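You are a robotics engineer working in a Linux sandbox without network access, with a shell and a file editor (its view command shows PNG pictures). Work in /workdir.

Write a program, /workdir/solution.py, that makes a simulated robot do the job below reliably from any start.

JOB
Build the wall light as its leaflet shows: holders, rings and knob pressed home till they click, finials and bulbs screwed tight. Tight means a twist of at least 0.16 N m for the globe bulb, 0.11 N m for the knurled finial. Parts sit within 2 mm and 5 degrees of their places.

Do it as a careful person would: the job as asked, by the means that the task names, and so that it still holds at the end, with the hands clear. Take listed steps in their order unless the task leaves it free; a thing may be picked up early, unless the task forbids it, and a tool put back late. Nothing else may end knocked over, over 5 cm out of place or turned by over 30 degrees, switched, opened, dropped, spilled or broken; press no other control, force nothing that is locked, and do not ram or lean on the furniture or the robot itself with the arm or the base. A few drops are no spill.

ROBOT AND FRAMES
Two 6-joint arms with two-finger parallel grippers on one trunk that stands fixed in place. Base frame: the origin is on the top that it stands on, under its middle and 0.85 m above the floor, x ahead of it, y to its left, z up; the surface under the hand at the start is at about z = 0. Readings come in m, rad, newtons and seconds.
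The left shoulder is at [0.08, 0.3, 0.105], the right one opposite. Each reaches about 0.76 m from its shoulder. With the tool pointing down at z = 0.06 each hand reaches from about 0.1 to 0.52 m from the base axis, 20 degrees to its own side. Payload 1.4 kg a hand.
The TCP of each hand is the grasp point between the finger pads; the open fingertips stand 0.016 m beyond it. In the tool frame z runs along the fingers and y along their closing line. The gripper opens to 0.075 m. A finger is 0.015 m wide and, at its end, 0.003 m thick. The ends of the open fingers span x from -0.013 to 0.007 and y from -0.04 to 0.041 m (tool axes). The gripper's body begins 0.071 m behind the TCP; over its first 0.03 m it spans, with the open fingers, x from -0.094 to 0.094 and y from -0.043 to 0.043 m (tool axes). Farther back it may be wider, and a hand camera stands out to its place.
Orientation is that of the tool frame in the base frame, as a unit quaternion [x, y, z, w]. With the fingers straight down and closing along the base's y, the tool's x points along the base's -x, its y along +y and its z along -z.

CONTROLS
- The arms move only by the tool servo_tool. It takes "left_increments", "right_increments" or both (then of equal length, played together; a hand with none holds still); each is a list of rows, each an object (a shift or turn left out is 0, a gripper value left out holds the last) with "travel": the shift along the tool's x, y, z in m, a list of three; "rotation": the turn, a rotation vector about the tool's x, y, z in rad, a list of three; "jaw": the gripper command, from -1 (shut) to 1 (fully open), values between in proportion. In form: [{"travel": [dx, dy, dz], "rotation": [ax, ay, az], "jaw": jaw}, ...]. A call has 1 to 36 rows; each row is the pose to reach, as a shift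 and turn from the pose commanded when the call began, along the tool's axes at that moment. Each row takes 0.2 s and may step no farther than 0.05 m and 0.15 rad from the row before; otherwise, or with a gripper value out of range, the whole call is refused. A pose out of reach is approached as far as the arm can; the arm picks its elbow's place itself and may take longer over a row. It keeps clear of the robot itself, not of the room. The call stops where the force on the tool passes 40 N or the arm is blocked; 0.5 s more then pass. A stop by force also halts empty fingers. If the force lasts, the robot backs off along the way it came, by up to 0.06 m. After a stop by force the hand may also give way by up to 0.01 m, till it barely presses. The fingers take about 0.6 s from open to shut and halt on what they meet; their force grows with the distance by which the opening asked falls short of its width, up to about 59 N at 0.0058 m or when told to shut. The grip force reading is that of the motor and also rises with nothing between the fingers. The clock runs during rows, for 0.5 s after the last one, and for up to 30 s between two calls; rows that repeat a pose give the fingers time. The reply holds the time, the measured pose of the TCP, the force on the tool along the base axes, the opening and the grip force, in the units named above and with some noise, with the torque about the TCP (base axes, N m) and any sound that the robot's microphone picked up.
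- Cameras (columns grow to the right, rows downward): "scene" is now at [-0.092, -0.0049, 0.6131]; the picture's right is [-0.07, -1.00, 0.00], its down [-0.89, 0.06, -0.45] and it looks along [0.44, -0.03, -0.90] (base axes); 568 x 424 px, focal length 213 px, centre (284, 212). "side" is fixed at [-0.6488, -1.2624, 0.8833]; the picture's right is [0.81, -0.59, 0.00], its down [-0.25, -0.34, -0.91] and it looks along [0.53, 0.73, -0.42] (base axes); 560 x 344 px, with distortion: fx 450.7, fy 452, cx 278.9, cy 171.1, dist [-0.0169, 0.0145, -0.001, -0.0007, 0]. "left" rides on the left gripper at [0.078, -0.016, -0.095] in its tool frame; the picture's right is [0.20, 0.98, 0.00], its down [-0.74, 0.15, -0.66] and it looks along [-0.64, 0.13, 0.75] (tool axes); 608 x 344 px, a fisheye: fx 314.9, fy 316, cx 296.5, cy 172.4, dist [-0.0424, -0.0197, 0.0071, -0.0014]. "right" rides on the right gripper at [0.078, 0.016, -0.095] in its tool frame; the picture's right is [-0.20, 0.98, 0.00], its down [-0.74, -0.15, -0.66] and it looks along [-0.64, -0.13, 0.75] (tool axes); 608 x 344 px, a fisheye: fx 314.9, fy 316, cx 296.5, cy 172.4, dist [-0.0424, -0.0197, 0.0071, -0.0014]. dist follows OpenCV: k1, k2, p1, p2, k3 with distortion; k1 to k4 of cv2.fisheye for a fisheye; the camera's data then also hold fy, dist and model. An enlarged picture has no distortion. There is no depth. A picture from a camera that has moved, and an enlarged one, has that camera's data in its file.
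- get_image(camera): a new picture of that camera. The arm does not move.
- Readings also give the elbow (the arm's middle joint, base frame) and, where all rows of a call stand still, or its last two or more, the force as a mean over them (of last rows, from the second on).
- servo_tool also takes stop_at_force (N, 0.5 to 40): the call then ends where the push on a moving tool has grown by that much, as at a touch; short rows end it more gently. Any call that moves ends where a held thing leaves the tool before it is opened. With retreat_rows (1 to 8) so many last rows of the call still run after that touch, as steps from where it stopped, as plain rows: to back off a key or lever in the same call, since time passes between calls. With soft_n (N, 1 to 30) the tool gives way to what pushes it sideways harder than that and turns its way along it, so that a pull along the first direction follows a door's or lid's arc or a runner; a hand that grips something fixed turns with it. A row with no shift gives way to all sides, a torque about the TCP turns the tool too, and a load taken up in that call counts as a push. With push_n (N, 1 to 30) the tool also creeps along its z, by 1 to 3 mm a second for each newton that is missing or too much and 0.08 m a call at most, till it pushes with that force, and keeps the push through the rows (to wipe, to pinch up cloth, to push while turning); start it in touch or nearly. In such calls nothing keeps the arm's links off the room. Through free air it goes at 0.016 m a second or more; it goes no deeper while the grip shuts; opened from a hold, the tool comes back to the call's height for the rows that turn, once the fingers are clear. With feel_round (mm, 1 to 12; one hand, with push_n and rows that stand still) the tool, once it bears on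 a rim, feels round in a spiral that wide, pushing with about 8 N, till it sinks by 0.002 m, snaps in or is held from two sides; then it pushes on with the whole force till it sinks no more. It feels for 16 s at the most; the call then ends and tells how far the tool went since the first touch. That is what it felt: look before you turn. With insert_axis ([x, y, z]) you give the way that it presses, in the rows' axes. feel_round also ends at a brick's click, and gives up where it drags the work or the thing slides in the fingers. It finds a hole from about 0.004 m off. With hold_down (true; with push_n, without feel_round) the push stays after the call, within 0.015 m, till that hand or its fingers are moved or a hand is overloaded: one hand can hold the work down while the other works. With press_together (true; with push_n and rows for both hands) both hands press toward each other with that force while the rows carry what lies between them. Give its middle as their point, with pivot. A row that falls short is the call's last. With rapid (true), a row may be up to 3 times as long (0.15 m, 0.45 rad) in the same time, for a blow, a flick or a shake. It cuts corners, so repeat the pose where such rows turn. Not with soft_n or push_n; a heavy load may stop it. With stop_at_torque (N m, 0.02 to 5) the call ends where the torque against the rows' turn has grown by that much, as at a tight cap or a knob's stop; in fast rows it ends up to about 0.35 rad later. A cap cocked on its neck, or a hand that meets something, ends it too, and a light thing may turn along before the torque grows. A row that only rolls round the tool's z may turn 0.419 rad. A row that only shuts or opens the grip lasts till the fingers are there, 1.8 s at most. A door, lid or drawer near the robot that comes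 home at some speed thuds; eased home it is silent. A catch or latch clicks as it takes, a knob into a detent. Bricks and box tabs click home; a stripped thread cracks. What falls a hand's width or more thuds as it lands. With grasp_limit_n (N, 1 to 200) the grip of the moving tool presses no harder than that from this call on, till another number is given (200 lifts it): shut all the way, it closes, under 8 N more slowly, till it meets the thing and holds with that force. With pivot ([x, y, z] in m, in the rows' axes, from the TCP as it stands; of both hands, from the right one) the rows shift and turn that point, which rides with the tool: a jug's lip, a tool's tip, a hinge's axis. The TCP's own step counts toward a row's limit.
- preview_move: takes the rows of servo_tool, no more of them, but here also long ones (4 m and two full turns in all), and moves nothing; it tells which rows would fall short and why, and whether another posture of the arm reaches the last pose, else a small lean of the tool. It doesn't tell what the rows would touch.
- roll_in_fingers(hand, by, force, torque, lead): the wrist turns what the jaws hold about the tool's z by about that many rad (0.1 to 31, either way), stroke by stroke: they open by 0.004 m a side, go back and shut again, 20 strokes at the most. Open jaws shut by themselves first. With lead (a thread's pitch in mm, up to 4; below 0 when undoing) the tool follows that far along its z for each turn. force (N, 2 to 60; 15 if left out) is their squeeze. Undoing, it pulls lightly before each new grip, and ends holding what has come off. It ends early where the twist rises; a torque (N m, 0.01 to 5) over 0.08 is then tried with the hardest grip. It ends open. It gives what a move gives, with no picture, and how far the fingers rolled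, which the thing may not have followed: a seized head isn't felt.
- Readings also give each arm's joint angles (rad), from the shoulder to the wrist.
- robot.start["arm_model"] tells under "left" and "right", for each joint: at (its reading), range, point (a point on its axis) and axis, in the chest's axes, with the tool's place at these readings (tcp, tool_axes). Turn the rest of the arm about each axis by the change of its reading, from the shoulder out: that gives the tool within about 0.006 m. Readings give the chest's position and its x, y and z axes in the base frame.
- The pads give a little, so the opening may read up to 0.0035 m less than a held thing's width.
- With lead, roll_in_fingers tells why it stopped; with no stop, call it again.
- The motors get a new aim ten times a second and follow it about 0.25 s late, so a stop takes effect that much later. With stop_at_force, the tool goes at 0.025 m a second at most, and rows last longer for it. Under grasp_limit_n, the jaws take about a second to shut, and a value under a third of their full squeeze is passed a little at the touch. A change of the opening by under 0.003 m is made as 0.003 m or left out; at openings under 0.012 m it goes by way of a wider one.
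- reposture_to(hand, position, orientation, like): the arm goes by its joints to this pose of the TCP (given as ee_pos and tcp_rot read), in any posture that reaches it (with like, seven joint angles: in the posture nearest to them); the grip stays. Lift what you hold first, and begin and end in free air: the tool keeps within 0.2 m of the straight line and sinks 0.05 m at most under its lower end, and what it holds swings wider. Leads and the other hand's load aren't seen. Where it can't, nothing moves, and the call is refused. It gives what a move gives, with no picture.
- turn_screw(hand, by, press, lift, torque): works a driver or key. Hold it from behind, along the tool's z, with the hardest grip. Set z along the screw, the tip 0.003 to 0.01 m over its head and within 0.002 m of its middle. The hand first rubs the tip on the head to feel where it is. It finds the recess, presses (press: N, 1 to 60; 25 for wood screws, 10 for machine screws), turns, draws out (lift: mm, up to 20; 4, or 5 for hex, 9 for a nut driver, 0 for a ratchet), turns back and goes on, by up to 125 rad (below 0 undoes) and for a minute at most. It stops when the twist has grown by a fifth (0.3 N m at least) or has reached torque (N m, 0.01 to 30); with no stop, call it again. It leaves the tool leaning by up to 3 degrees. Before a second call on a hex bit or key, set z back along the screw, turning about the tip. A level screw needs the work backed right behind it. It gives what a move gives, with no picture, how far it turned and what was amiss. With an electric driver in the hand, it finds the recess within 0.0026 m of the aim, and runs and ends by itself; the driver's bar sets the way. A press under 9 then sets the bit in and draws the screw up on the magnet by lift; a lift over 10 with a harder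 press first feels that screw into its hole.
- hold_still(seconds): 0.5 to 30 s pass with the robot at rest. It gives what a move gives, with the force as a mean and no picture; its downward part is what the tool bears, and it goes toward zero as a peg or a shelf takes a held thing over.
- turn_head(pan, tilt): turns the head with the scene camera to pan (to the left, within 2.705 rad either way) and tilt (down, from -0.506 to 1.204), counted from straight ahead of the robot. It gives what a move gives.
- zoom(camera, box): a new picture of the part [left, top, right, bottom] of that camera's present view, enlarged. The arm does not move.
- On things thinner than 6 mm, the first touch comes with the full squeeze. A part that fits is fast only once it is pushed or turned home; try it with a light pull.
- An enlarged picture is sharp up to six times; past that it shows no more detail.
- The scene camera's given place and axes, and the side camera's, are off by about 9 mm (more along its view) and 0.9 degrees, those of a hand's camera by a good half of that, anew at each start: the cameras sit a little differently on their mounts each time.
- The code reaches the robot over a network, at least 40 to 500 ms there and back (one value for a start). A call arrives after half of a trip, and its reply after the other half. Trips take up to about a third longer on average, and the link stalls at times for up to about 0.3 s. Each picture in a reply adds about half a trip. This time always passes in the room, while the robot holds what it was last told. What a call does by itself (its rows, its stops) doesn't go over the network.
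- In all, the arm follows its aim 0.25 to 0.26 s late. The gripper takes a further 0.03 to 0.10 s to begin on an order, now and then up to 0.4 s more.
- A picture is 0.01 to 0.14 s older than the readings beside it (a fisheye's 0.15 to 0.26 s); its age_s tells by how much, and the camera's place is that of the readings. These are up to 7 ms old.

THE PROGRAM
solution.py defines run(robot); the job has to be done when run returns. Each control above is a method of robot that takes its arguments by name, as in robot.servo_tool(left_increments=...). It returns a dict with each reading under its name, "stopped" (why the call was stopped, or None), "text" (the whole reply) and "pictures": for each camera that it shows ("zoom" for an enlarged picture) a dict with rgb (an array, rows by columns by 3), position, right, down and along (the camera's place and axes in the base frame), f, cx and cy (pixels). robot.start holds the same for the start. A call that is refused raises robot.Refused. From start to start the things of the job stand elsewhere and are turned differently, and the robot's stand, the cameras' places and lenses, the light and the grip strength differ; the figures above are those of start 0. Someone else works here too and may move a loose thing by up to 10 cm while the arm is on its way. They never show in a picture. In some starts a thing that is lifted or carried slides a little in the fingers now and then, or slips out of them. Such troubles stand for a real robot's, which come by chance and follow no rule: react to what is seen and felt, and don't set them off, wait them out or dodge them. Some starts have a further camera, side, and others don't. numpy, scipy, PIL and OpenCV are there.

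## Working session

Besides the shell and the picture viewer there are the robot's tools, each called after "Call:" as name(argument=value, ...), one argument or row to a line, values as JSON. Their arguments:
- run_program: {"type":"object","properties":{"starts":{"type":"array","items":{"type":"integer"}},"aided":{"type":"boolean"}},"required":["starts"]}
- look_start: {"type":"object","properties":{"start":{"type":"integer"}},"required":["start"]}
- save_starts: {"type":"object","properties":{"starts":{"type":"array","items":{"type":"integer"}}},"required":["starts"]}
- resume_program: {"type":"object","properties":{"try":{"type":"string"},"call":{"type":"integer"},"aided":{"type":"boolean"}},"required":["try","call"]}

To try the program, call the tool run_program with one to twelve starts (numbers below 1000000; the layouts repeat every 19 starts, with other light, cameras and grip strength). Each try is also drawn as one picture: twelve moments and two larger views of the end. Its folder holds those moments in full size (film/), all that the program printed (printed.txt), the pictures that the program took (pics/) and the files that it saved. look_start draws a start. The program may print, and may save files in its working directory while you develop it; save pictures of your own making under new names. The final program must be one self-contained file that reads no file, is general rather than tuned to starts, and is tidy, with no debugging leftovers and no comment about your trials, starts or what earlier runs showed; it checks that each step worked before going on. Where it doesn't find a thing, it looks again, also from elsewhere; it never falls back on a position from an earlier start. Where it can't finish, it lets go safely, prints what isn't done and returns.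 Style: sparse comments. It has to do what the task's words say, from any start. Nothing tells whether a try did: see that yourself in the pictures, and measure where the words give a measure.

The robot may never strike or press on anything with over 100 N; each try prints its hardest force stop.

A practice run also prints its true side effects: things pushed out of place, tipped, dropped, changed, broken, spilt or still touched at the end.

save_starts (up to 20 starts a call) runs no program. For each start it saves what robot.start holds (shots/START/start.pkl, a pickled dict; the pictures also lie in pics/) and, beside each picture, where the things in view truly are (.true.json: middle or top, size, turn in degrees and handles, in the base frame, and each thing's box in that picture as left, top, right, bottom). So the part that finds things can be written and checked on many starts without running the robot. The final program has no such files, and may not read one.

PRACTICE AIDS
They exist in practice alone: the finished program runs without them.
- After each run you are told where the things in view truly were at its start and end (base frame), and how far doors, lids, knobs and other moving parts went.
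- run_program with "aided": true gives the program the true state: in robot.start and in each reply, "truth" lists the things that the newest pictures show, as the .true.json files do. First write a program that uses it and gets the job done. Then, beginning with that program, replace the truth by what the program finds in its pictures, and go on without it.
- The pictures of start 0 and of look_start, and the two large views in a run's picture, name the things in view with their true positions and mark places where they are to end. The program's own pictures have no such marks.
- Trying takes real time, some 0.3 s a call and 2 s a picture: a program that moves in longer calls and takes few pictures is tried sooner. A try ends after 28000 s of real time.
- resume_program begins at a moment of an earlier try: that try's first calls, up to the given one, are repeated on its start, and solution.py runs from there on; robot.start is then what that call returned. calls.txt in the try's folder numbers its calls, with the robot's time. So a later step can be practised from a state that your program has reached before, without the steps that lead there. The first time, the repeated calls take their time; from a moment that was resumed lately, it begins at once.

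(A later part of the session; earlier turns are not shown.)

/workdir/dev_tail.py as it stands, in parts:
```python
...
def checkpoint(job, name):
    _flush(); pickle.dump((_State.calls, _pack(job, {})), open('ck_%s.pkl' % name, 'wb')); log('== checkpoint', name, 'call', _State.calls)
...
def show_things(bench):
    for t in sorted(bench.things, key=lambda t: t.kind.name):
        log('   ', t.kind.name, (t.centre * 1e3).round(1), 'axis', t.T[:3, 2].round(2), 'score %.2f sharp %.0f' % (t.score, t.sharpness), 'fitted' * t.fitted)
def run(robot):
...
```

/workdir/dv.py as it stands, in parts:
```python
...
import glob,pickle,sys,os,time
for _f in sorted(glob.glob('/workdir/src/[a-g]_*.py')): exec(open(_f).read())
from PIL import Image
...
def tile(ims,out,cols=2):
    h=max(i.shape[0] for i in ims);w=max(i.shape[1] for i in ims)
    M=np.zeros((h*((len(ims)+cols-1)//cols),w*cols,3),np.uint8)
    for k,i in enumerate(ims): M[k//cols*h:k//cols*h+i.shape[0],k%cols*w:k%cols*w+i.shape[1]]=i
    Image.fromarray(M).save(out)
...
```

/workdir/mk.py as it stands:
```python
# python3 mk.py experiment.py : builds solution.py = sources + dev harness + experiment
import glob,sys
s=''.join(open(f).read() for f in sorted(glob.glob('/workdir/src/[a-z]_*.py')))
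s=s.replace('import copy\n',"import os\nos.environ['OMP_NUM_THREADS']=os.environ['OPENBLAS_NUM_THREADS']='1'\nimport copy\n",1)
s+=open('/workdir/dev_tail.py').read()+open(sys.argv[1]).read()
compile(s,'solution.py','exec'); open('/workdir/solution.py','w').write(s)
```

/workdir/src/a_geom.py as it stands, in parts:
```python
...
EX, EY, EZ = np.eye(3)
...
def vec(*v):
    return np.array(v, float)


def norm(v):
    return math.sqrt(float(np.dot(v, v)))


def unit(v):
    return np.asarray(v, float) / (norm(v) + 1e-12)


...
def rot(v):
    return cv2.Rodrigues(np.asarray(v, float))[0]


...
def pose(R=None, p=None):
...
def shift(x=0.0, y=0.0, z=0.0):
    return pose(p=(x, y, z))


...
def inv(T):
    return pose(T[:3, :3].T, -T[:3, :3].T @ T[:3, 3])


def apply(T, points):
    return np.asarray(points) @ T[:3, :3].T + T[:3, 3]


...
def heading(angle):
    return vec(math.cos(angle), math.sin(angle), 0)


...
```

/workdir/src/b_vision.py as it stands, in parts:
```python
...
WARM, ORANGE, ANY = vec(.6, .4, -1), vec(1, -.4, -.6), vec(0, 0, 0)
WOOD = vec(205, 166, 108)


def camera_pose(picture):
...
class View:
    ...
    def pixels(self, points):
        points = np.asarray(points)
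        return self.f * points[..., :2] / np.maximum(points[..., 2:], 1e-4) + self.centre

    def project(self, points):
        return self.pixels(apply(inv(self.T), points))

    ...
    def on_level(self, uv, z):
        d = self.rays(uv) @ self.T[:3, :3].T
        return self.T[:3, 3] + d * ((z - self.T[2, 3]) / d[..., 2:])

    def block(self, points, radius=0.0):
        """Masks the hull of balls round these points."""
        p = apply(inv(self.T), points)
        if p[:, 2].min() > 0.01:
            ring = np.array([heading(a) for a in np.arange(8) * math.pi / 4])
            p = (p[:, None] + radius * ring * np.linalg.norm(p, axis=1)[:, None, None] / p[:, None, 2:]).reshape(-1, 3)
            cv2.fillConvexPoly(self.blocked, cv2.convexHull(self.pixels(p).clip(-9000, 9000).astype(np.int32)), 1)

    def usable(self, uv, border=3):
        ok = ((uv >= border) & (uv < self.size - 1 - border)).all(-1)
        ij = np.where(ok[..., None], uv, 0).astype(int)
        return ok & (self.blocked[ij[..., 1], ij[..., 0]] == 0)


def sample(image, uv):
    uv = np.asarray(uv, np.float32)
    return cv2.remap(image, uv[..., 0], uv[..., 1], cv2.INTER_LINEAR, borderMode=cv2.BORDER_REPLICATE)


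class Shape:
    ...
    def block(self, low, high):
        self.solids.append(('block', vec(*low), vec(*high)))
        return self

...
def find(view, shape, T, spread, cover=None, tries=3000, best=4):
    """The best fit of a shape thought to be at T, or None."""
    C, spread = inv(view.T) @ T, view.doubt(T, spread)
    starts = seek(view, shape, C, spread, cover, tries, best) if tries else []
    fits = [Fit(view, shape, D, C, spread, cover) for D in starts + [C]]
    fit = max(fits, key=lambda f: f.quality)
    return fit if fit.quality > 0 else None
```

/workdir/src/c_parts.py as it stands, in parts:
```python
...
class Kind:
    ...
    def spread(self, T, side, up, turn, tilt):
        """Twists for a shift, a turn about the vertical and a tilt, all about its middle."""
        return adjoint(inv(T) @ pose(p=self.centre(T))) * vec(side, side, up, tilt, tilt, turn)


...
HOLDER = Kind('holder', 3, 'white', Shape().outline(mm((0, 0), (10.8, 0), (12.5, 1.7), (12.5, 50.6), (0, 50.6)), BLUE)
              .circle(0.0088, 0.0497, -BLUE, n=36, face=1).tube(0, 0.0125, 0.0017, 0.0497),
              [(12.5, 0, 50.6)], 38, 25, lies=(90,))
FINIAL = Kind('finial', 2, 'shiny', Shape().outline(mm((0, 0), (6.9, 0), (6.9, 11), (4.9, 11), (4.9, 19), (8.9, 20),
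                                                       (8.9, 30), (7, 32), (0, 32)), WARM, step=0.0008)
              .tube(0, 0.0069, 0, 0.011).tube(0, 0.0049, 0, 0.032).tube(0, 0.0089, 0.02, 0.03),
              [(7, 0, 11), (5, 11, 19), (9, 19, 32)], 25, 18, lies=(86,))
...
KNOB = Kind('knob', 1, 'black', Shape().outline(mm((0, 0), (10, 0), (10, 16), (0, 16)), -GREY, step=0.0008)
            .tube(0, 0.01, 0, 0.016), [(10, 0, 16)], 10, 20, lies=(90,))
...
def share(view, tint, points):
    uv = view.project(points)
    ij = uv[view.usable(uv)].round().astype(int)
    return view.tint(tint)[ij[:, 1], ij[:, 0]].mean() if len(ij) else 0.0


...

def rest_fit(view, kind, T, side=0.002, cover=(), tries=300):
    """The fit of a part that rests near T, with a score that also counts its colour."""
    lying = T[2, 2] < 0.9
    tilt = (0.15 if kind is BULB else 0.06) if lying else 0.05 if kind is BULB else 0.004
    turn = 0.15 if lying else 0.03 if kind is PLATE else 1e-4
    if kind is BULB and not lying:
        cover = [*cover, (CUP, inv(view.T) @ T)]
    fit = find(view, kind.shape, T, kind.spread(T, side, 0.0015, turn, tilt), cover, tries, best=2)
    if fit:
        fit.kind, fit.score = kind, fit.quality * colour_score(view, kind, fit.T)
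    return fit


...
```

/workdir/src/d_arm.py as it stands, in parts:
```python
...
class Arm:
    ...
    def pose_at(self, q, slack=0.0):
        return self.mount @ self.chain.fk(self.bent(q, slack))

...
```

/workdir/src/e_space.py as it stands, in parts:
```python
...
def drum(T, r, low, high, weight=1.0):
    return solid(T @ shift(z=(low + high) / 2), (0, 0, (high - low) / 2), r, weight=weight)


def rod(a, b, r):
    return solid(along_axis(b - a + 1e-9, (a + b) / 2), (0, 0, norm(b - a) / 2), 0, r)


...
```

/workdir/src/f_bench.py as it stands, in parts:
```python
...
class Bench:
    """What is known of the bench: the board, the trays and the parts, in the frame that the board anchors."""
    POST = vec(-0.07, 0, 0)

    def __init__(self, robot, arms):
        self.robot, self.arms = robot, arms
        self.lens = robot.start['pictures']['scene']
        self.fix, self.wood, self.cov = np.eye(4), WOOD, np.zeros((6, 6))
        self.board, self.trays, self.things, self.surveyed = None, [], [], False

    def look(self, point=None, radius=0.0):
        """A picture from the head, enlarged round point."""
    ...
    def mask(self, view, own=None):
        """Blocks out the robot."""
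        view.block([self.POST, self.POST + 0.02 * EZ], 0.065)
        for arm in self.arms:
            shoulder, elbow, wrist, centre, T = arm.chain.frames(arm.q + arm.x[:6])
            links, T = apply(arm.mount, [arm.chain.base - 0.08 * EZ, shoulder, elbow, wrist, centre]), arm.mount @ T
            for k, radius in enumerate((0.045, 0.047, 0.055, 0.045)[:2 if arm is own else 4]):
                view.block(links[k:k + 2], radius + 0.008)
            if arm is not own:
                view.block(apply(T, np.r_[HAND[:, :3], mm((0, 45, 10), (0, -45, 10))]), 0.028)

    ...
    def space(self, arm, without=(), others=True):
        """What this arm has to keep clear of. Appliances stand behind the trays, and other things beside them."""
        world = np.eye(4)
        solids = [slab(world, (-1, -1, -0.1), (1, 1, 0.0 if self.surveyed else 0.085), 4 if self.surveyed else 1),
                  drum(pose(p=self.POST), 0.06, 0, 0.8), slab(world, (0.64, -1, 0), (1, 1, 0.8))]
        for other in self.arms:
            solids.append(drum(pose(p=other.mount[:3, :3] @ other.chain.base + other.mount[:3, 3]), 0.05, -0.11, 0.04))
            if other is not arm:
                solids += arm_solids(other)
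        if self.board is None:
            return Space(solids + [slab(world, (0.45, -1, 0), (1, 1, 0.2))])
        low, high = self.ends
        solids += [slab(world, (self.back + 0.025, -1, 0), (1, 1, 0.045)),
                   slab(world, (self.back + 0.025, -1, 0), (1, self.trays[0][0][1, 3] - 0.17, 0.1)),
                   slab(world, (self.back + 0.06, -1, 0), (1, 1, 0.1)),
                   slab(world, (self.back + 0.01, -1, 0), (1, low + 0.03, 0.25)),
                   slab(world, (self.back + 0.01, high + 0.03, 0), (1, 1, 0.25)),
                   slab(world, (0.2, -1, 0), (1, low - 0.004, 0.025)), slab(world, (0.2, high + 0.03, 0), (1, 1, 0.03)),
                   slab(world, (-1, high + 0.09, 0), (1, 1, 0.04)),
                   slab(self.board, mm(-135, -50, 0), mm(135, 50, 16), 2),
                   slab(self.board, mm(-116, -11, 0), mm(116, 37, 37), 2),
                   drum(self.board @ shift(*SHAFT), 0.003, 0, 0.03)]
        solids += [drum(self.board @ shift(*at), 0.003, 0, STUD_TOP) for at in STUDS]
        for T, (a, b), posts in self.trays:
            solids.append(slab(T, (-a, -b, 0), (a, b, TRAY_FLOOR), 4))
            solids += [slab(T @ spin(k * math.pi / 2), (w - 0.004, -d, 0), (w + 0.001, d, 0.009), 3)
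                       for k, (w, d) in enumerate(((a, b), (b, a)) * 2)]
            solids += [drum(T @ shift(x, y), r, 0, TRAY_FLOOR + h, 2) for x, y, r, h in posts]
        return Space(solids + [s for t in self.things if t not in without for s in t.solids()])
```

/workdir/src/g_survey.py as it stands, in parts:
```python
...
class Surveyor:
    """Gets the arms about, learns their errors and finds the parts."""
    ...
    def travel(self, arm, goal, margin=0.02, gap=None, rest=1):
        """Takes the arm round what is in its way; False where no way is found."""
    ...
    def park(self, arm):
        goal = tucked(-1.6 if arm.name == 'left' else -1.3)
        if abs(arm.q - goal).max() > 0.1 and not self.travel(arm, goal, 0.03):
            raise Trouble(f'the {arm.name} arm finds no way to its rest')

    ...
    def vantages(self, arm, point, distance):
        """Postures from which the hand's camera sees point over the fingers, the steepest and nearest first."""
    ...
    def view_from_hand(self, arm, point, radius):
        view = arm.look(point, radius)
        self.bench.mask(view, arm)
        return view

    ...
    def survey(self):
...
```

Call:
run_program(
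  starts=[9],
)

```text
start 9: the program ran to its end; ended at 218 s after 116 calls; force stops 0; side effects: none; picture: runs/009_start9/film.png
truly, at the start (base frame, m): light backboard middle [0.309, 0.199, 0.027], turned 12.0 degrees; rosette middle [0.305, 0.405, 0.011], turned -90.0 degrees; amber shade middle [0.238, -0.024, 0.012], turned -90.0 degrees; rosette middle [0.296, 0.48, 0.011], turned 35.0 degrees; amber shade middle [0.238, -0.112, 0.012], turned -90.0 degrees; rosette middle [0.305, 0.561, 0.011], turned -90.0 degrees; amber shade middle [0.238, -0.2, 0.012], turned -90.0 degrees; cover plate middle [0.408, 0.49, 0.013], turned -90.0 degrees; lamp holder middle [0.218, 0.498, 0.017], turned -11.0 degrees; shade ring middle [0.302, 0.0, 0.013], turned 112.0 degrees; globe bulb middle [0.452, 0.115, 0.02], turned -104.0 degrees; lamp holder middle [0.082, 0.476, 0.013], turned 117.0 degrees; shade ring middle [0.331, -0.126, 0.013], turned 44.0 degrees; globe bulb middle [0.396, -0.108, 0.042], turned -90.0 degrees; lamp holder middle [0.143, 0.552, 0.013], turned 112.0 degrees; shade ring middle [0.318, -0.184, 0.013], turned -90.0 degrees
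truly, at the end (base frame, m): light backboard middle [0.309, 0.199, 0.027], turned 12.0 degrees; rosette middle [0.305, 0.405, 0.011], turned -90.0 degrees; amber shade middle [0.238, -0.024, 0.012], turned -90.0 degrees; rosette middle [0.296, 0.48, 0.011], turned 35.0 degrees; amber shade middle [0.238, -0.112, 0.012], turned -90.0 degrees; rosette middle [0.305, 0.561, 0.011], turned -90.0 degrees; amber shade middle [0.238, -0.2, 0.012], turned -90.0 degrees; cover plate middle [0.408, 0.49, 0.013], turned -90.0 degrees; lamp holder middle [0.218, 0.498, 0.017], turned -11.0 degrees; shade ring middle [0.302, 0.0, 0.013], turned 112.0 degrees; globe bulb middle [0.452, 0.115, 0.02], turned -104.0 degrees; lamp holder middle [0.082, 0.476, 0.013], turned 117.0 degrees; shade ring middle [0.331, -0.126, 0.013], turned 44.0 degrees; globe bulb middle [0.396, -0.108, 0.042], turned -90.0 degrees; lamp holder middle [0.143, 0.552, 0.013], turned 112.0 degrees; shade ring middle [0.318, -0.184, 0.013], turned -90.0 degrees
```

```bash
cd /workdir; cat runs/009_start9/log.txt | cut -c1-260
```

```text
   6    7.5   2.8 board [0.3  0.21 0.  ] [[ 1.   -0.    0.   -0.  ]
 [ 0.    1.   -0.01  0.  ]
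 [-0.    0.01  1.    0.01]
 [ 0.    0.    0.    1.  ]] [array([[ 1.  , -0.02,  0.  ,  0.31],
       [ 0.02,  1.  ,  0.  ,  0.5 ]]), array([[ 1.  , -0.01,  0.  ,  0.31],
       [ 0.01,  1.  ,  0.  , -0.1 ]])]
   9   20.4   4.5 sight right None None
  11   23.3   5.6 sight right None None
  13   26.3   6.7 sight right None None
  15   29.4   8.1 sight right 0.89 [  7.19 -29.96 -15.04 -87.09   1.85  50.35]
  18   39.5   9.2 sight right 0.69 [  4.45  -3.    -3.92 -10.22  -3.08   1.98]
  20   44.4  10.0 sight right None None
  22   48.4  10.8 sight right None None
  24   51.3  11.6 sight right 0.74 [-2.3   1.09  1.25  6.32  2.03  0.37]
  25   51.3  11.8 fingers 0.88 [ 0.   -1.1  -0.38 -3.01 -1.01  0.76]
  27   56.2  12.0 sight right None None
  30   66.0  12.3 sight right None None
  32   74.0  12.7 sight right 0.73 [-0.92 -1.3  -1.27 -0.03  2.03  2.6 ]
  34   78.1  12.9 sight right None None
  36   80.1  13.2 sight right None None
  38   82.8  13.4 sight right None None
  40   85.5  13.6 sight right None None
  42   87.6  13.9 sight right None None
  44   91.2  14.2 sight right 0.66 [-0.16  0.46 -0.21 -2.23 -1.54  0.73]
  46   96.7  14.5 sight right None None
  48   98.8  14.7 sight right None None
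  50  100.7  14.9 sight right None None
  52  103.0  15.2 sight right None None
  54  104.8  15.5 sight right 0.05 [ 1.87 -0.42  0.23 -0.48 -2.41 -2.49]
  54  104.8  15.5 model right [ -0.85   3.47 -12.01 -74.22 -36.54  72.58   0.     0.61   0.92   4.57  10.93   0.   -19.36   0.18  -2.69  -3.3   -8.35  -0.59  -0.33  -1.64  -2.27   1.4    2.8    0.46] [206. 167. 115.]
  57  116.7  17.2 sight left 0.81 [  3.96  -3.26  10.73  16.44 -24.82   8.44]
  59  123.1  18.2 sight left 0.84 [ -2.19  -4.14   3.38 -24.01  12.53  -8.23]
  62  132.9  19.1 sight left None None
  64  135.5  19.9 sight left 0.84 [ 1.42 -1.88 -3.1   3.84 -5.34  3.31]
  65  135.5  20.1 fingers 0.8 [ 0.38 -0.62 -0.42  1.38 -1.01 -3.7 ]
  67  140.0  20.5 sight left 0.82 [ 0.89 -0.03  0.68 -1.78  1.61  3.31]
  69  147.6  20.8 sight left 0.67 [-2.04 -0.4  -1.88  0.71  4.48 -2.13]
  71  149.9  21.1 sight left None None
  73  152.5  21.4 sight left None None
  75  155.1  21.7 sight left 0.82 [ 0.59  0.51  0.69  0.3  -2.54 -0.42]
  77  157.4  21.9 fingers 0.72 [-0.14 -0.11  0.02  1.26  0.5  -4.89]
  79  162.0  22.2 sight left 0.85 [ 0.57  0.84  1.02 -2.82 -1.43 -0.32]
  81  165.1  22.6 sight left 0.88 [ 0.04  1.26  0.27  4.67 -1.34  1.56]
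  83  169.0  22.9 sight left 0.7 [ 0.41  0.04 -0.61  0.98  1.84  1.45]
  85  171.3  23.1 fingers 0.68 [-0.01  0.1   0.17  0.68  0.05  1.73]
  87  173.8  23.3 sight left None None
  89  176.2  23.6 sight left None None
  91  179.0  23.9 sight left 0.72 [ 0.3  -0.31  0.32 -0.45 -3.94 -1.98]
  93  181.1  24.1 sight left None None
  95  183.1  24.4 sight left None None
  97  185.1  24.6 sight left None None
  99  186.9  24.9 sight left None None
 101  189.1  25.2 sight left 0.76 [ 0.42  0.03  0.02  0.52 -0.79 -0.11]
 101  189.1  25.2 model left [-14.36   1.11  -8.52  11.1  -31.6  -28.12   0.     1.38   4.02   4.31  11.88   0.    -2.72   4.66  -5.07   3.22 -18.88   9.97  -4.45   0.72  10.94  -4.11   3.93   2.74] [212. 165. 109.]
 116  217.4  39.1     bulb [443.  137.2  23.6] axis [-0.16  0.88  0.44] score 0.96 sharp 1528 
 116  217.4  39.1     bulb [ 394.6 -182.1   54.1] axis [-0.02  0.01  1.  ] score 0.90 sharp 1460 
 116  217.4  39.1     bulb [392.9 -98.2  54.1] axis [-0.03  0.01  1.  ] score 0.93 sharp 1494 
 116  217.4  39.1     finial [451.7 554.   11. ] axis [-0.3   0.95  0.08] score 0.36 sharp 1451 
 116  217.4  39.1     finial [449.8 485.6  12.3] axis [-1.    0.02  0.08] score 0.44 sharp 1472 
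 116  217.4  39.1     finial [351.  460.4  16.1] axis [0.71 0.69 0.14] score 0.65 sharp 1644 
 116  217.4  39.1     holder [ 71.9 479.8  10.6] axis [-0.47  0.88  0.02] score 0.92 sharp 2284 
 116  217.4  39.1     holder [206.4 503.1  15. ] axis [ 0.18  0.98 -0.  ] score 0.99 sharp 2036 
 116  217.4  39.1     holder [130.8 556.5  11. ] axis [-0.39  0.92  0.01] score 1.00 sharp 2048 
 116  217.4  39.1     knob [412.9 173.1   9.7] axis [-0.98 -0.22 -0.01] score 0.59 sharp 1625 
 116  217.4  39.1     knob [386.7 -14.3  15.2] axis [-0.99 -0.12  0.04] score 0.64 sharp 1621 
 116  217.4  39.1     plate [394.9 497.1   9.8] axis [-0.01  0.01  1.  ] score 1.00 sharp 1526 
 116  217.4  39.1     ring [ 328.3 -117.3   12.2] axis [ 0. -0.  1.] score 0.76 sharp 1563 
 116  217.4  39.1     ring [ 316.4 -175.4   12.2] axis [ 0. -0.  1.] score 0.76 sharp 1549 
 116  217.4  39.1     ring [296.2   7.7  13.5] axis [-0.  0.  1.] score 0.94 sharp 1498 
 116  217.4  39.1     rosette [293.  410.3   9.5] axis [-0.  0.  1.] score 0.84 sharp 1701 
 116  217.4  39.1     rosette [281.3 483.   11.6] axis [ 0. -0.  1.] score 0.95 sharp 1457 
 116  217.4  39.1     rosette [290.9 566.8  10.6] axis [-0.  0.  1.] score 0.93 sharp 1521 
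 116  217.4  39.1     shade [234.1 -17.   10.6] axis [-0. -0.  1.] score 1.00 sharp 1803 
 116  217.4  39.1     shade [ 235.8 -104.9   10.4] axis [-0. -0.  1.] score 0.67 sharp 1669 
 116  217.4  39.1     shade [ 237.2 -192.7   10.8] axis [-0.  0.  1.] score 0.94 sharp 1388 
 116  217.4  39.1 == checkpoint survey call 116
 116  217.4  39.1 end
```

```bash
cd /workdir; cat >> dv.py <<'E'
def log(*a): pass
def vload(d,n):
    x=pickle.load(open(f'{d}/view{n:03d}.pkl','rb')); v=object.__new__(View); vars(v).update(x); v.layers={}
    v.rgb=cv2.imdecode(x['rgb'],-1); v.blocked=cv2.imdecode(x['blocked'],-1); return v
def vall(d): return [vload(d,int(f[-7:-4])) for f in sorted(glob.glob(d+'/view*.pkl'))]
def shown(v,k=1.0):
    im=v.rgb.copy(); im[v.blocked>0]=im[v.blocked>0]*.6+np.array((100,0,0))
    cv2.putText(im,'%d %s c%d'%(v.n,v.cam,v.call),(4,20),0,.7,(255,255,0),2)
    return cv2.resize(im,None,fx=k,fy=k,interpolation=cv2.INTER_AREA)
def rundir(a):
    a=str(a); return a if '/' in a else sorted(glob.glob(f'/workdir/runs/{int(a.split(":")[0]):03d}_*'+(f'start{a.split(":")[1]}' if ':' in a else '')))[0]
E
sed -i 's#src/\[a-g\]_#src/[a-z]_#' dv.py
cat > vw.py <<'E'
# python3 vw.py run[:start] cols scale n1 n2 a-b ... -> tmp/a.png
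exec(open('/workdir/dv.py').read())
d=rundir(sys.argv[1]); ns=[]
for a in sys.argv[4:]:
    ns+=list(range(int(a.split('-')[0]),int(a.split('-')[1])+1)) if '-' in a else [int(a)]
tile([shown(vload(d,n),float(sys.argv[3])) for n in ns if os.path.exists(f'{d}/view{n:03d}.pkl')],'/workdir/tmp/a.png',int(sys.argv[2]))
E
python3 vw.py 9 6 0.45 0-17
```

```text
(no output)
```

View /workdir/tmp/a.png

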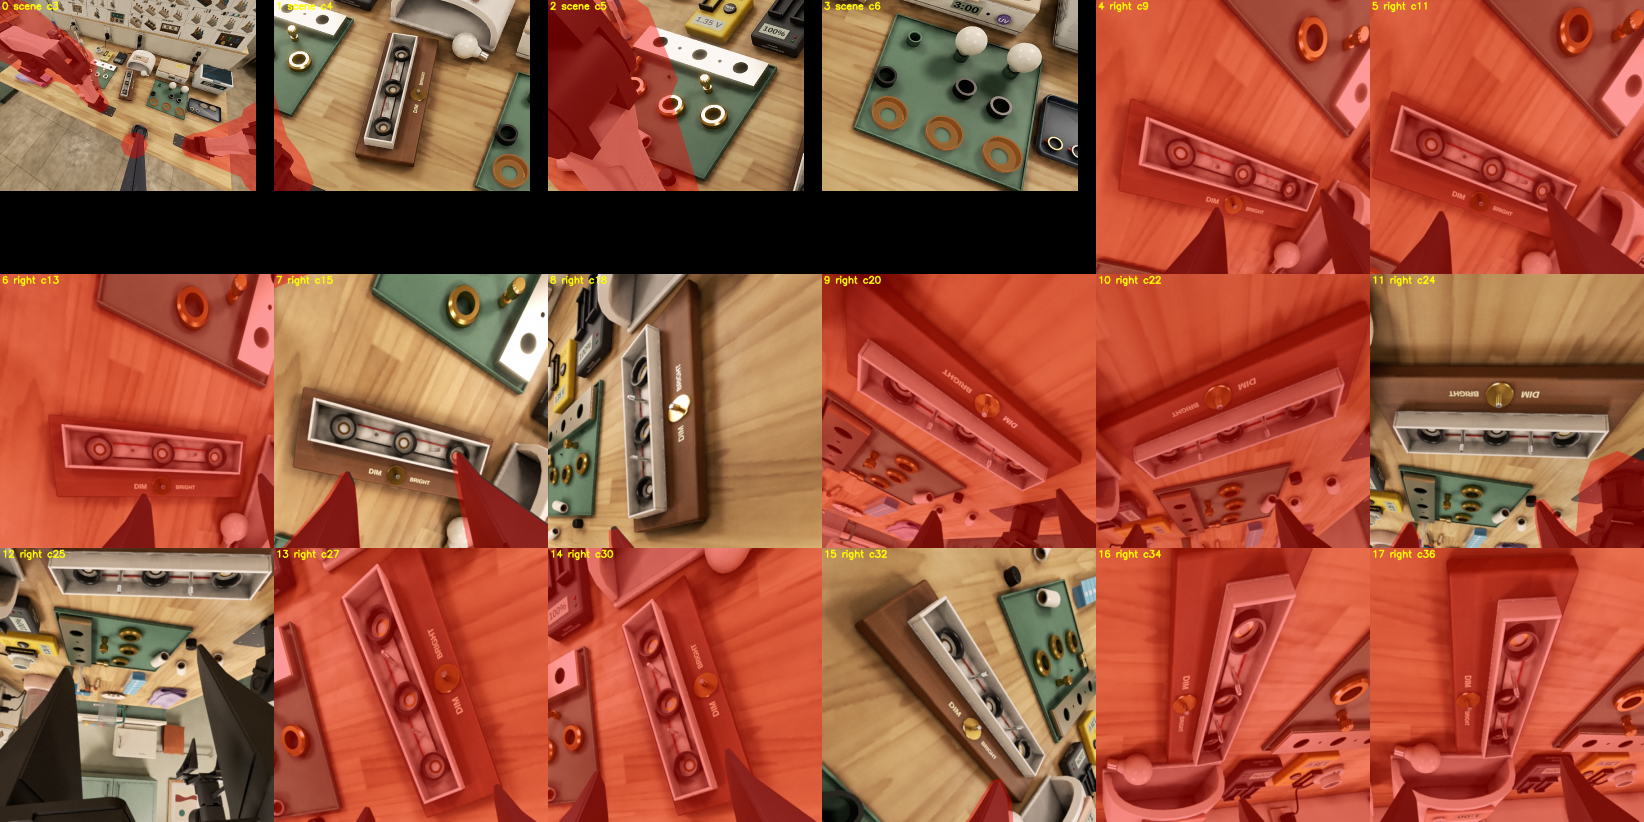

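```bash
cd /workdir; python3 - <<'E'
s=open('/workdir/src/b_vision.py').read()
a=s.index('        p = apply(inv(self.T), points)\n        if p[:, 2].min()'); b=s.index('    def usable(self')
s=s[:a]+'''        p = (apply(inv(self.T), points)[:, None] + radius * AROUND).reshape(-1, 3)
        p = p[p[:, 2] > 0.01]
        if len(p):
            cv2.fillConvexPoly(self.blocked, cv2.convexHull(self.pixels(p).clip(-9000, 9000).astype(np.int32)), 1)

'''+s[b:]
s=s.replace("WOOD = vec(205, 166, 108)\n","WOOD = vec(205, 166, 108)\nAROUND = np.array([unit(v) for v in itertools.product((-1, 0, 1), repeat=3) if any(v)])\n")
open('/workdir/src/b_vision.py','w').write(s)
E
cat > t_rect.py <<'E'
exec(open('dv.py').read())
d=rundir(9); V=[v for v in vall(d) if v.call>101]
ims=[]
for v in V[4:8]+V[8:10]:
    c=v.on_level(v.size/2,0); 
    xs=np.arange(.26,-.1,-.0007)[:500]; ys=np.arange(c[1]+.175,c[1]-.2,-.0007)[:500]
    P=np.stack(np.meshgrid(xs,ys,[.0],indexing='ij'),-1)[:,:,0]
    im=sample(shown(v),v.project(P)).copy()
    for k in range(0,500,43):
        cv2.putText(im,'%d'%round(ys[k]*1e3),(k,12),0,.33,(0,0,255)); cv2.putText(im,'%d'%round(xs[k]*1e3),(0,k+4),0,.33,(0,0,255))
    ims.append(im)
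tile(ims,'tmp/a.png',3)
E
python3 t_rect.py
```

```text
(no output)
```

View /workdir/tmp/a.png

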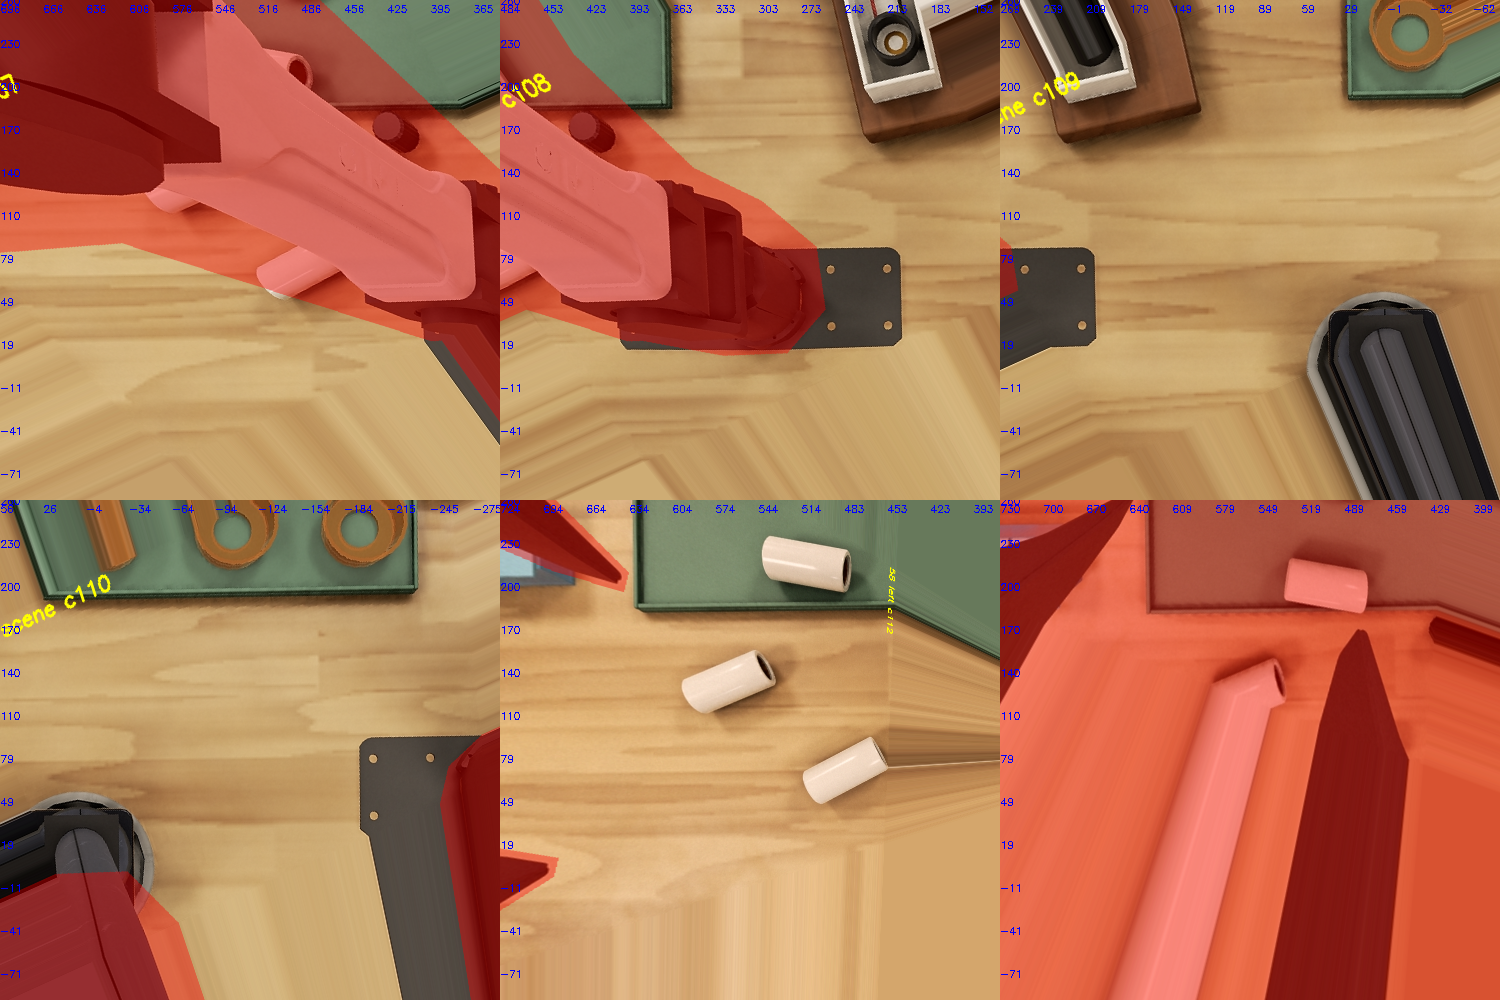

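```bash
cd /workdir; python3 - <<'E'
s=open('/workdir/src/f_bench.py').read()
s=s.replace("    POST = vec(-0.07, 0, 0)\n","")
s=s.replace("view.block([self.POST, self.POST + 0.02 * EZ], 0.065)","view.block([0 * EZ], 0.066)")
s=s.replace("drum(pose(p=self.POST), 0.06, 0, 0.8),","rod(0 * EZ, vec(*self.lens['position']), 0.06),")
s=s.replace("enumerate((0.045, 0.047, 0.055, 0.045)[:2 if arm is own else 4])","enumerate((0.045, 0.038, 0.05, 0.045)[:2 if arm is own else 4])").replace("radius + 0.008)","radius + 0.004)")
open('/workdir/src/f_bench.py','w').write(s)
s=open('/workdir/src/c_parts.py').read()
s=s.replace('''def rest_fit(''','''def mouth_end(view, T):
    """1 where a lying holder's dark mouth is at the top of T, -1 where it is at the foot, 0 where no end is in sight."""
    for end, z in ((1, HOLDER.height - 0.001), (-1, 0.001)):
        face = apply(T, [EZ * z + 0.004 * heading(a) for a in range(6)])
        if end * T[:3, 2] @ unit(view.T[:3, 3] - face[0]) > 0.2 and view.usable(view.project(face)).all():
            return -end if share(view, 'white', face) + share(view, 'wood', face) > 0.5 else end
    return 0


def rest_fit(''')
s=s.replace('''    if fit:
        fit.kind, fit.score''','''    end = mouth_end(view, fit.T) if fit and kind is HOLDER and lying else 1
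    if end < 0:
        T = fit.T @ shift(z=kind.height) @ pose(rot(EX * math.pi))
        fit = find(view, kind.shape, T, kind.spread(T, 0.001, 0.0015, 0.03, 0.03), cover, 0)
    if fit:
        fit.sure = end != 0
        fit.kind, fit.score''')
open('/workdir/src/c_parts.py','w').write(s)
E
cat > ex/survey.py <<'E'
def develop(robot):
    job = Surveyor(robot)
    job.survey()
    show_things(job.bench)
    checkpoint(job, 'survey')
    arm = job.arms[0]
    for t in job.bench.things:
        if t.kind in (KNOB, FINIAL) and t.score > 0.5:
            qs = list(itertools.islice(job.vantages(arm, t.centre, 0.15), 40))
            if not qs: continue
            far = max(qs, key=lambda q: norm((arm.pose_at(q) @ arm.eye)[:3, 3] - (arm.pose_at(qs[0]) @ arm.eye)[:3, 3]))
            for q in (qs[0], far):
                if job.travel(arm, q, rest=2):
                    v = job.view_from_hand(arm, t.centre, 0.035); v.about = (t.kind.name, t.T)
    job.park(arm)
E
python3 mk.py ex/survey.py
```

```text
(no output)
```

Call:
run_program(
  starts=[0,1,9,13],
)

```text
start 0: the program ran to its end; ended at 227 s after 94 calls; force stops 0; side effects: none; picture: runs/010_start0/film.png
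truly, at the start (base frame, m): light backboard middle [0.351, -0.002, 0.027], turned -78.0 degrees; rosette middle [0.328, 0.198, 0.011], turned 145.0 degrees; amber shade middle [0.238, -0.224, 0.012], turned -90.0 degrees; rosette middle [0.305, 0.297, 0.011], turned 105.0 degrees; amber shade middle [0.238, -0.312, 0.012], turned -90.0 degrees; rosette middle [0.236, 0.198, 0.011], turned -114.0 degrees; amber shade middle [0.238, -0.4, 0.012], turned -90.0 degrees; cover plate middle [0.408, 0.29, 0.013], turned -90.0 degrees; lamp holder middle [0.09, 0.153, 0.013], turned 66.0 degrees; shade ring middle [0.312, -0.231, 0.013], turned -163.0 degrees; globe bulb middle [0.428, -0.226, 0.024], turned 28.0 degrees; lamp holder middle [0.158, 0.361, 0.013], turned 125.0 degrees; shade ring middle [0.337, -0.3, 0.013], turned -175.0 degrees; globe bulb middle [0.396, -0.308, 0.042], turned -90.0 degrees; lamp holder middle [0.235, 0.318, 0.031], turned -90.0 degrees; shade ring middle [0.323, -0.409, 0.013], turned 26.0 degrees
truly, at the end (base frame, m): light backboard middle [0.351, -0.002, 0.027], turned -78.0 degrees; rosette middle [0.328, 0.198, 0.011], turned 145.0 degrees; amber shade middle [0.238, -0.224, 0.012], turned -90.0 degrees; rosette middle [0.305, 0.297, 0.011], turned 105.0 degrees; amber shade middle [0.238, -0.312, 0.012], turned -90.0 degrees; rosette middle [0.236, 0.198, 0.011], turned -114.0 degrees; amber shade middle [0.238, -0.4, 0.012], turned -90.0 degrees; cover plate middle [0.408, 0.29, 0.013], turned -90.0 degrees; lamp holder middle [0.09, 0.153, 0.013], turned 66.0 degrees; shade ring middle [0.312, -0.231, 0.013], turned -163.0 degrees; globe bulb middle [0.428, -0.226, 0.024], turned 28.0 degrees; lamp holder middle [0.158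, 0.361, 0.013], turned 125.0 degrees; shade ring middle [0.337, -0.3, 0.013], turned -175.0 degrees; globe bulb middle [0.396, -0.308, 0.042], turned -90.0 degrees; lamp holder middle [0.235, 0.318, 0.031], turned -90.0 degrees; shade ring middle [0.323, -0.409, 0.013], turned 26.0 degrees

start 1: the program ran to its end; ended at 235 s after 92 calls; force stops 0; side effects: none; picture: runs/010_start1/film.png
truly, at the start (base frame, m): light backboard middle [0.291, 0.291, 0.027], turned 20.0 degrees; rosette middle [0.305, 0.505, 0.011], turned -90.0 degrees; amber shade middle [0.238, 0.076, 0.012], turned -90.0 degrees; rosette middle [0.305, 0.583, 0.011], turned -90.0 degrees; amber shade middle [0.238, -0.012, 0.012], turned -90.0 degrees; rosette middle [0.293, 0.651, 0.011], turned 57.0 degrees; amber shade middle [0.238, -0.1, 0.012], turned -90.0 degrees; cover plate middle [0.408, 0.59, 0.013], turned -90.0 degrees; lamp holder middle [0.175, 0.675, 0.012], turned -175.0 degrees; shade ring middle [0.304, 0.069, 0.013], turned -25.0 degrees; globe bulb middle [0.421, 0.088, 0.025], turned 95.0 degrees; lamp holder middle [0.136, 0.461, 0.013], turned -38.0 degrees; shade ring middle [0.318, -0.004, 0.013], turned -90.0 degrees; globe bulb middle [0.418, -0.012, 0.03], turned 14.0 degrees; lamp holder middle [0.06, 0.608, 0.013], turned -165.0 degrees; shade ring middle [0.313, -0.106, 0.013], turned 127.0 degrees
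truly, at the end (base frame, m): light backboard middle [0.291, 0.291, 0.027], turned 20.0 degrees; rosette middle [0.305, 0.505, 0.011], turned -90.0 degrees; amber shade middle [0.238, 0.076, 0.012], turned -90.0 degrees; rosette middle [0.305, 0.583, 0.011], turned -90.0 degrees; amber shade middle [0.238, -0.012, 0.012], turned -90.0 degrees; rosette middle [0.293, 0.651, 0.011], turned 57.0 degrees; amber shade middle [0.238, -0.1, 0.012], turned -90.0 degrees; cover plate middle [0.408, 0.59, 0.013], turned -90.0 degrees; lamp holder middle [0.175, 0.675, 0.012], turned -175.0 degrees; shade ring middle [0.304, 0.069, 0.013], turned -25.0 degrees; globe bulb middle [0.421, 0.088, 0.025], turned 95.0 degrees; lamp holder middle [0.136, 0.461, 0.013], turned -38.0 degrees; shade ring middle [0.318, -0.004, 0.013], turned -90.0 degrees; globe bulb middle [0.418, -0.012, 0.03], turned 14.0 degrees; lamp holder middle [0.06, 0.608, 0.013], turned -165.0 degrees; shade ring middle [0.313, -0.106, 0.013], turned 127.0 degrees

start 9: the program ran to its end; ended at 205 s after 96 calls; force stops 0; side effects: none; picture: runs/010_start9/film.png
truly, at the start (base frame, m): light backboard middle [0.309, 0.199, 0.027], turned 12.0 degrees; rosette middle [0.305, 0.405, 0.011], turned -90.0 degrees; amber shade middle [0.238, -0.024, 0.012], turned -90.0 degrees; rosette middle [0.296, 0.48, 0.011], turned 35.0 degrees; amber shade middle [0.238, -0.112, 0.012], turned -90.0 degrees; rosette middle [0.305, 0.561, 0.011], turned -90.0 degrees; amber shade middle [0.238, -0.2, 0.012], turned -90.0 degrees; cover plate middle [0.408, 0.49, 0.013], turned -90.0 degrees; lamp holder middle [0.218, 0.498, 0.017], turned -11.0 degrees; shade ring middle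 [0.302, 0.0, 0.013], turned 112.0 degrees; globe bulb middle [0.452, 0.115, 0.02], turned -104.0 degrees; lamp holder middle [0.082, 0.476, 0.013], turned 117.0 degrees; shade ring middle [0.331, -0.126, 0.013], turned 44.0 degrees; globe bulb middle [0.396, -0.108, 0.042], turned -90.0 degrees; lamp holder middle [0.143, 0.552, 0.013], turned 112.0 degrees; shade ring middle [0.318, -0.184, 0.013], turned -90.0 degrees
truly, at the end (base frame, m): light backboard middle [0.309, 0.199, 0.027], turned 12.0 degrees; rosette middle [0.305, 0.405, 0.011], turned -90.0 degrees; amber shade middle [0.238, -0.024, 0.012], turned -90.0 degrees; rosette middle [0.296, 0.48, 0.011], turned 35.0 degrees; amber shade middle [0.238, -0.112, 0.012], turned -90.0 degrees; rosette middle [0.305, 0.561, 0.011], turned -90.0 degrees; amber shade middle [0.238, -0.2, 0.012], turned -90.0 degrees; cover plate middle [0.408, 0.49, 0.013], turned -90.0 degrees; lamp holder middle [0.218, 0.498, 0.017], turned -11.0 degrees; shade ring middle [0.302, 0.0, 0.013], turned 112.0 degrees; globe bulb middle [0.452, 0.115, 0.02], turned -104.0 degrees; lamp holder middle [0.082, 0.476, 0.013], turned 117.0 degrees; shade ring middle [0.331, -0.126, 0.013], turned 44.0 degrees; globe bulb middle [0.396, -0.108, 0.042], turned -90.0 degrees; lamp holder middle [0.143, 0.552, 0.013], turned 112.0 degrees; shade ring middle [0.318, -0.184, 0.013], turned -90.0 degrees

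start 13: the program ran to its end; ended at 225 s after 92 calls; force stops 0; side effects: none; picture: runs/010_start13/film.png
truly, at the start (base frame, m): light backboard middle [0.274, 0.208, 0.027], turned 159.0 degrees; rosette middle [0.305, 0.405, 0.011], turned -90.0 degrees; amber shade middle [0.238, -0.024, 0.012], turned -90.0 degrees; rosette middle [0.305, 0.483, 0.011], turned -90.0 degrees; amber shade middle [0.238, -0.112, 0.012], turned -90.0 degrees; rosette middle [0.235, 0.475, 0.011], turned -160.0 degrees; amber shade middle [0.238, -0.2, 0.012], turned -90.0 degrees; cover plate middle [0.408, 0.49, 0.013], turned -90.0 degrees; lamp holder middle [0.096, 0.455, 0.012], turned 166.0 degrees; shade ring middle [0.31, -0.032, 0.013], turned -31.0 degrees; globe bulb middle [0.396, -0.024, 0.042], turned -90.0 degrees; lamp holder middle [0.23, 0.573, 0.018], turned -51.0 degrees; shade ring middle [0.308, -0.091, 0.013], turned -10.0 degrees; globe bulb middle [0.426, -0.112, 0.024], turned 61.0 degrees; lamp holder middle [0.137, 0.55, 0.013], turned -144.0 degrees; shade ring middle [0.318, -0.184, 0.013], turned -90.0 degrees
truly, at the end (base frame, m): light backboard middle [0.274, 0.208, 0.027], turned 159.0 degrees; rosette middle [0.305, 0.405, 0.011], turned -90.0 degrees; amber shade middle [0.238, -0.024, 0.012], turned -90.0 degrees; rosette middle [0.305, 0.483, 0.011], turned -90.0 degrees; amber shade middle [0.238, -0.112, 0.012], turned -90.0 degrees; rosette middle [0.235, 0.475, 0.011], turned -160.0 degrees; amber shade middle [0.238, -0.2, 0.012], turned -90.0 degrees; cover plate middle [0.408, 0.49, 0.013], turned -90.0 degrees; lamp holder middle [0.096, 0.455, 0.012], turned 166.0 degrees; shade ring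 middle [0.31, -0.032, 0.013], turned -31.0 degrees; globe bulb middle [0.396, -0.024, 0.042], turned -90.0 degrees; lamp holder middle [0.23, 0.573, 0.018], turned -51.0 degrees; shade ring middle [0.308, -0.091, 0.013], turned -10.0 degrees; globe bulb middle [0.426, -0.112, 0.024], turned 61.0 degrees; lamp holder middle [0.137, 0.55, 0.013], turned -144.0 degrees; shade ring middle [0.318, -0.184, 0.013], turned -90.0 degrees
```

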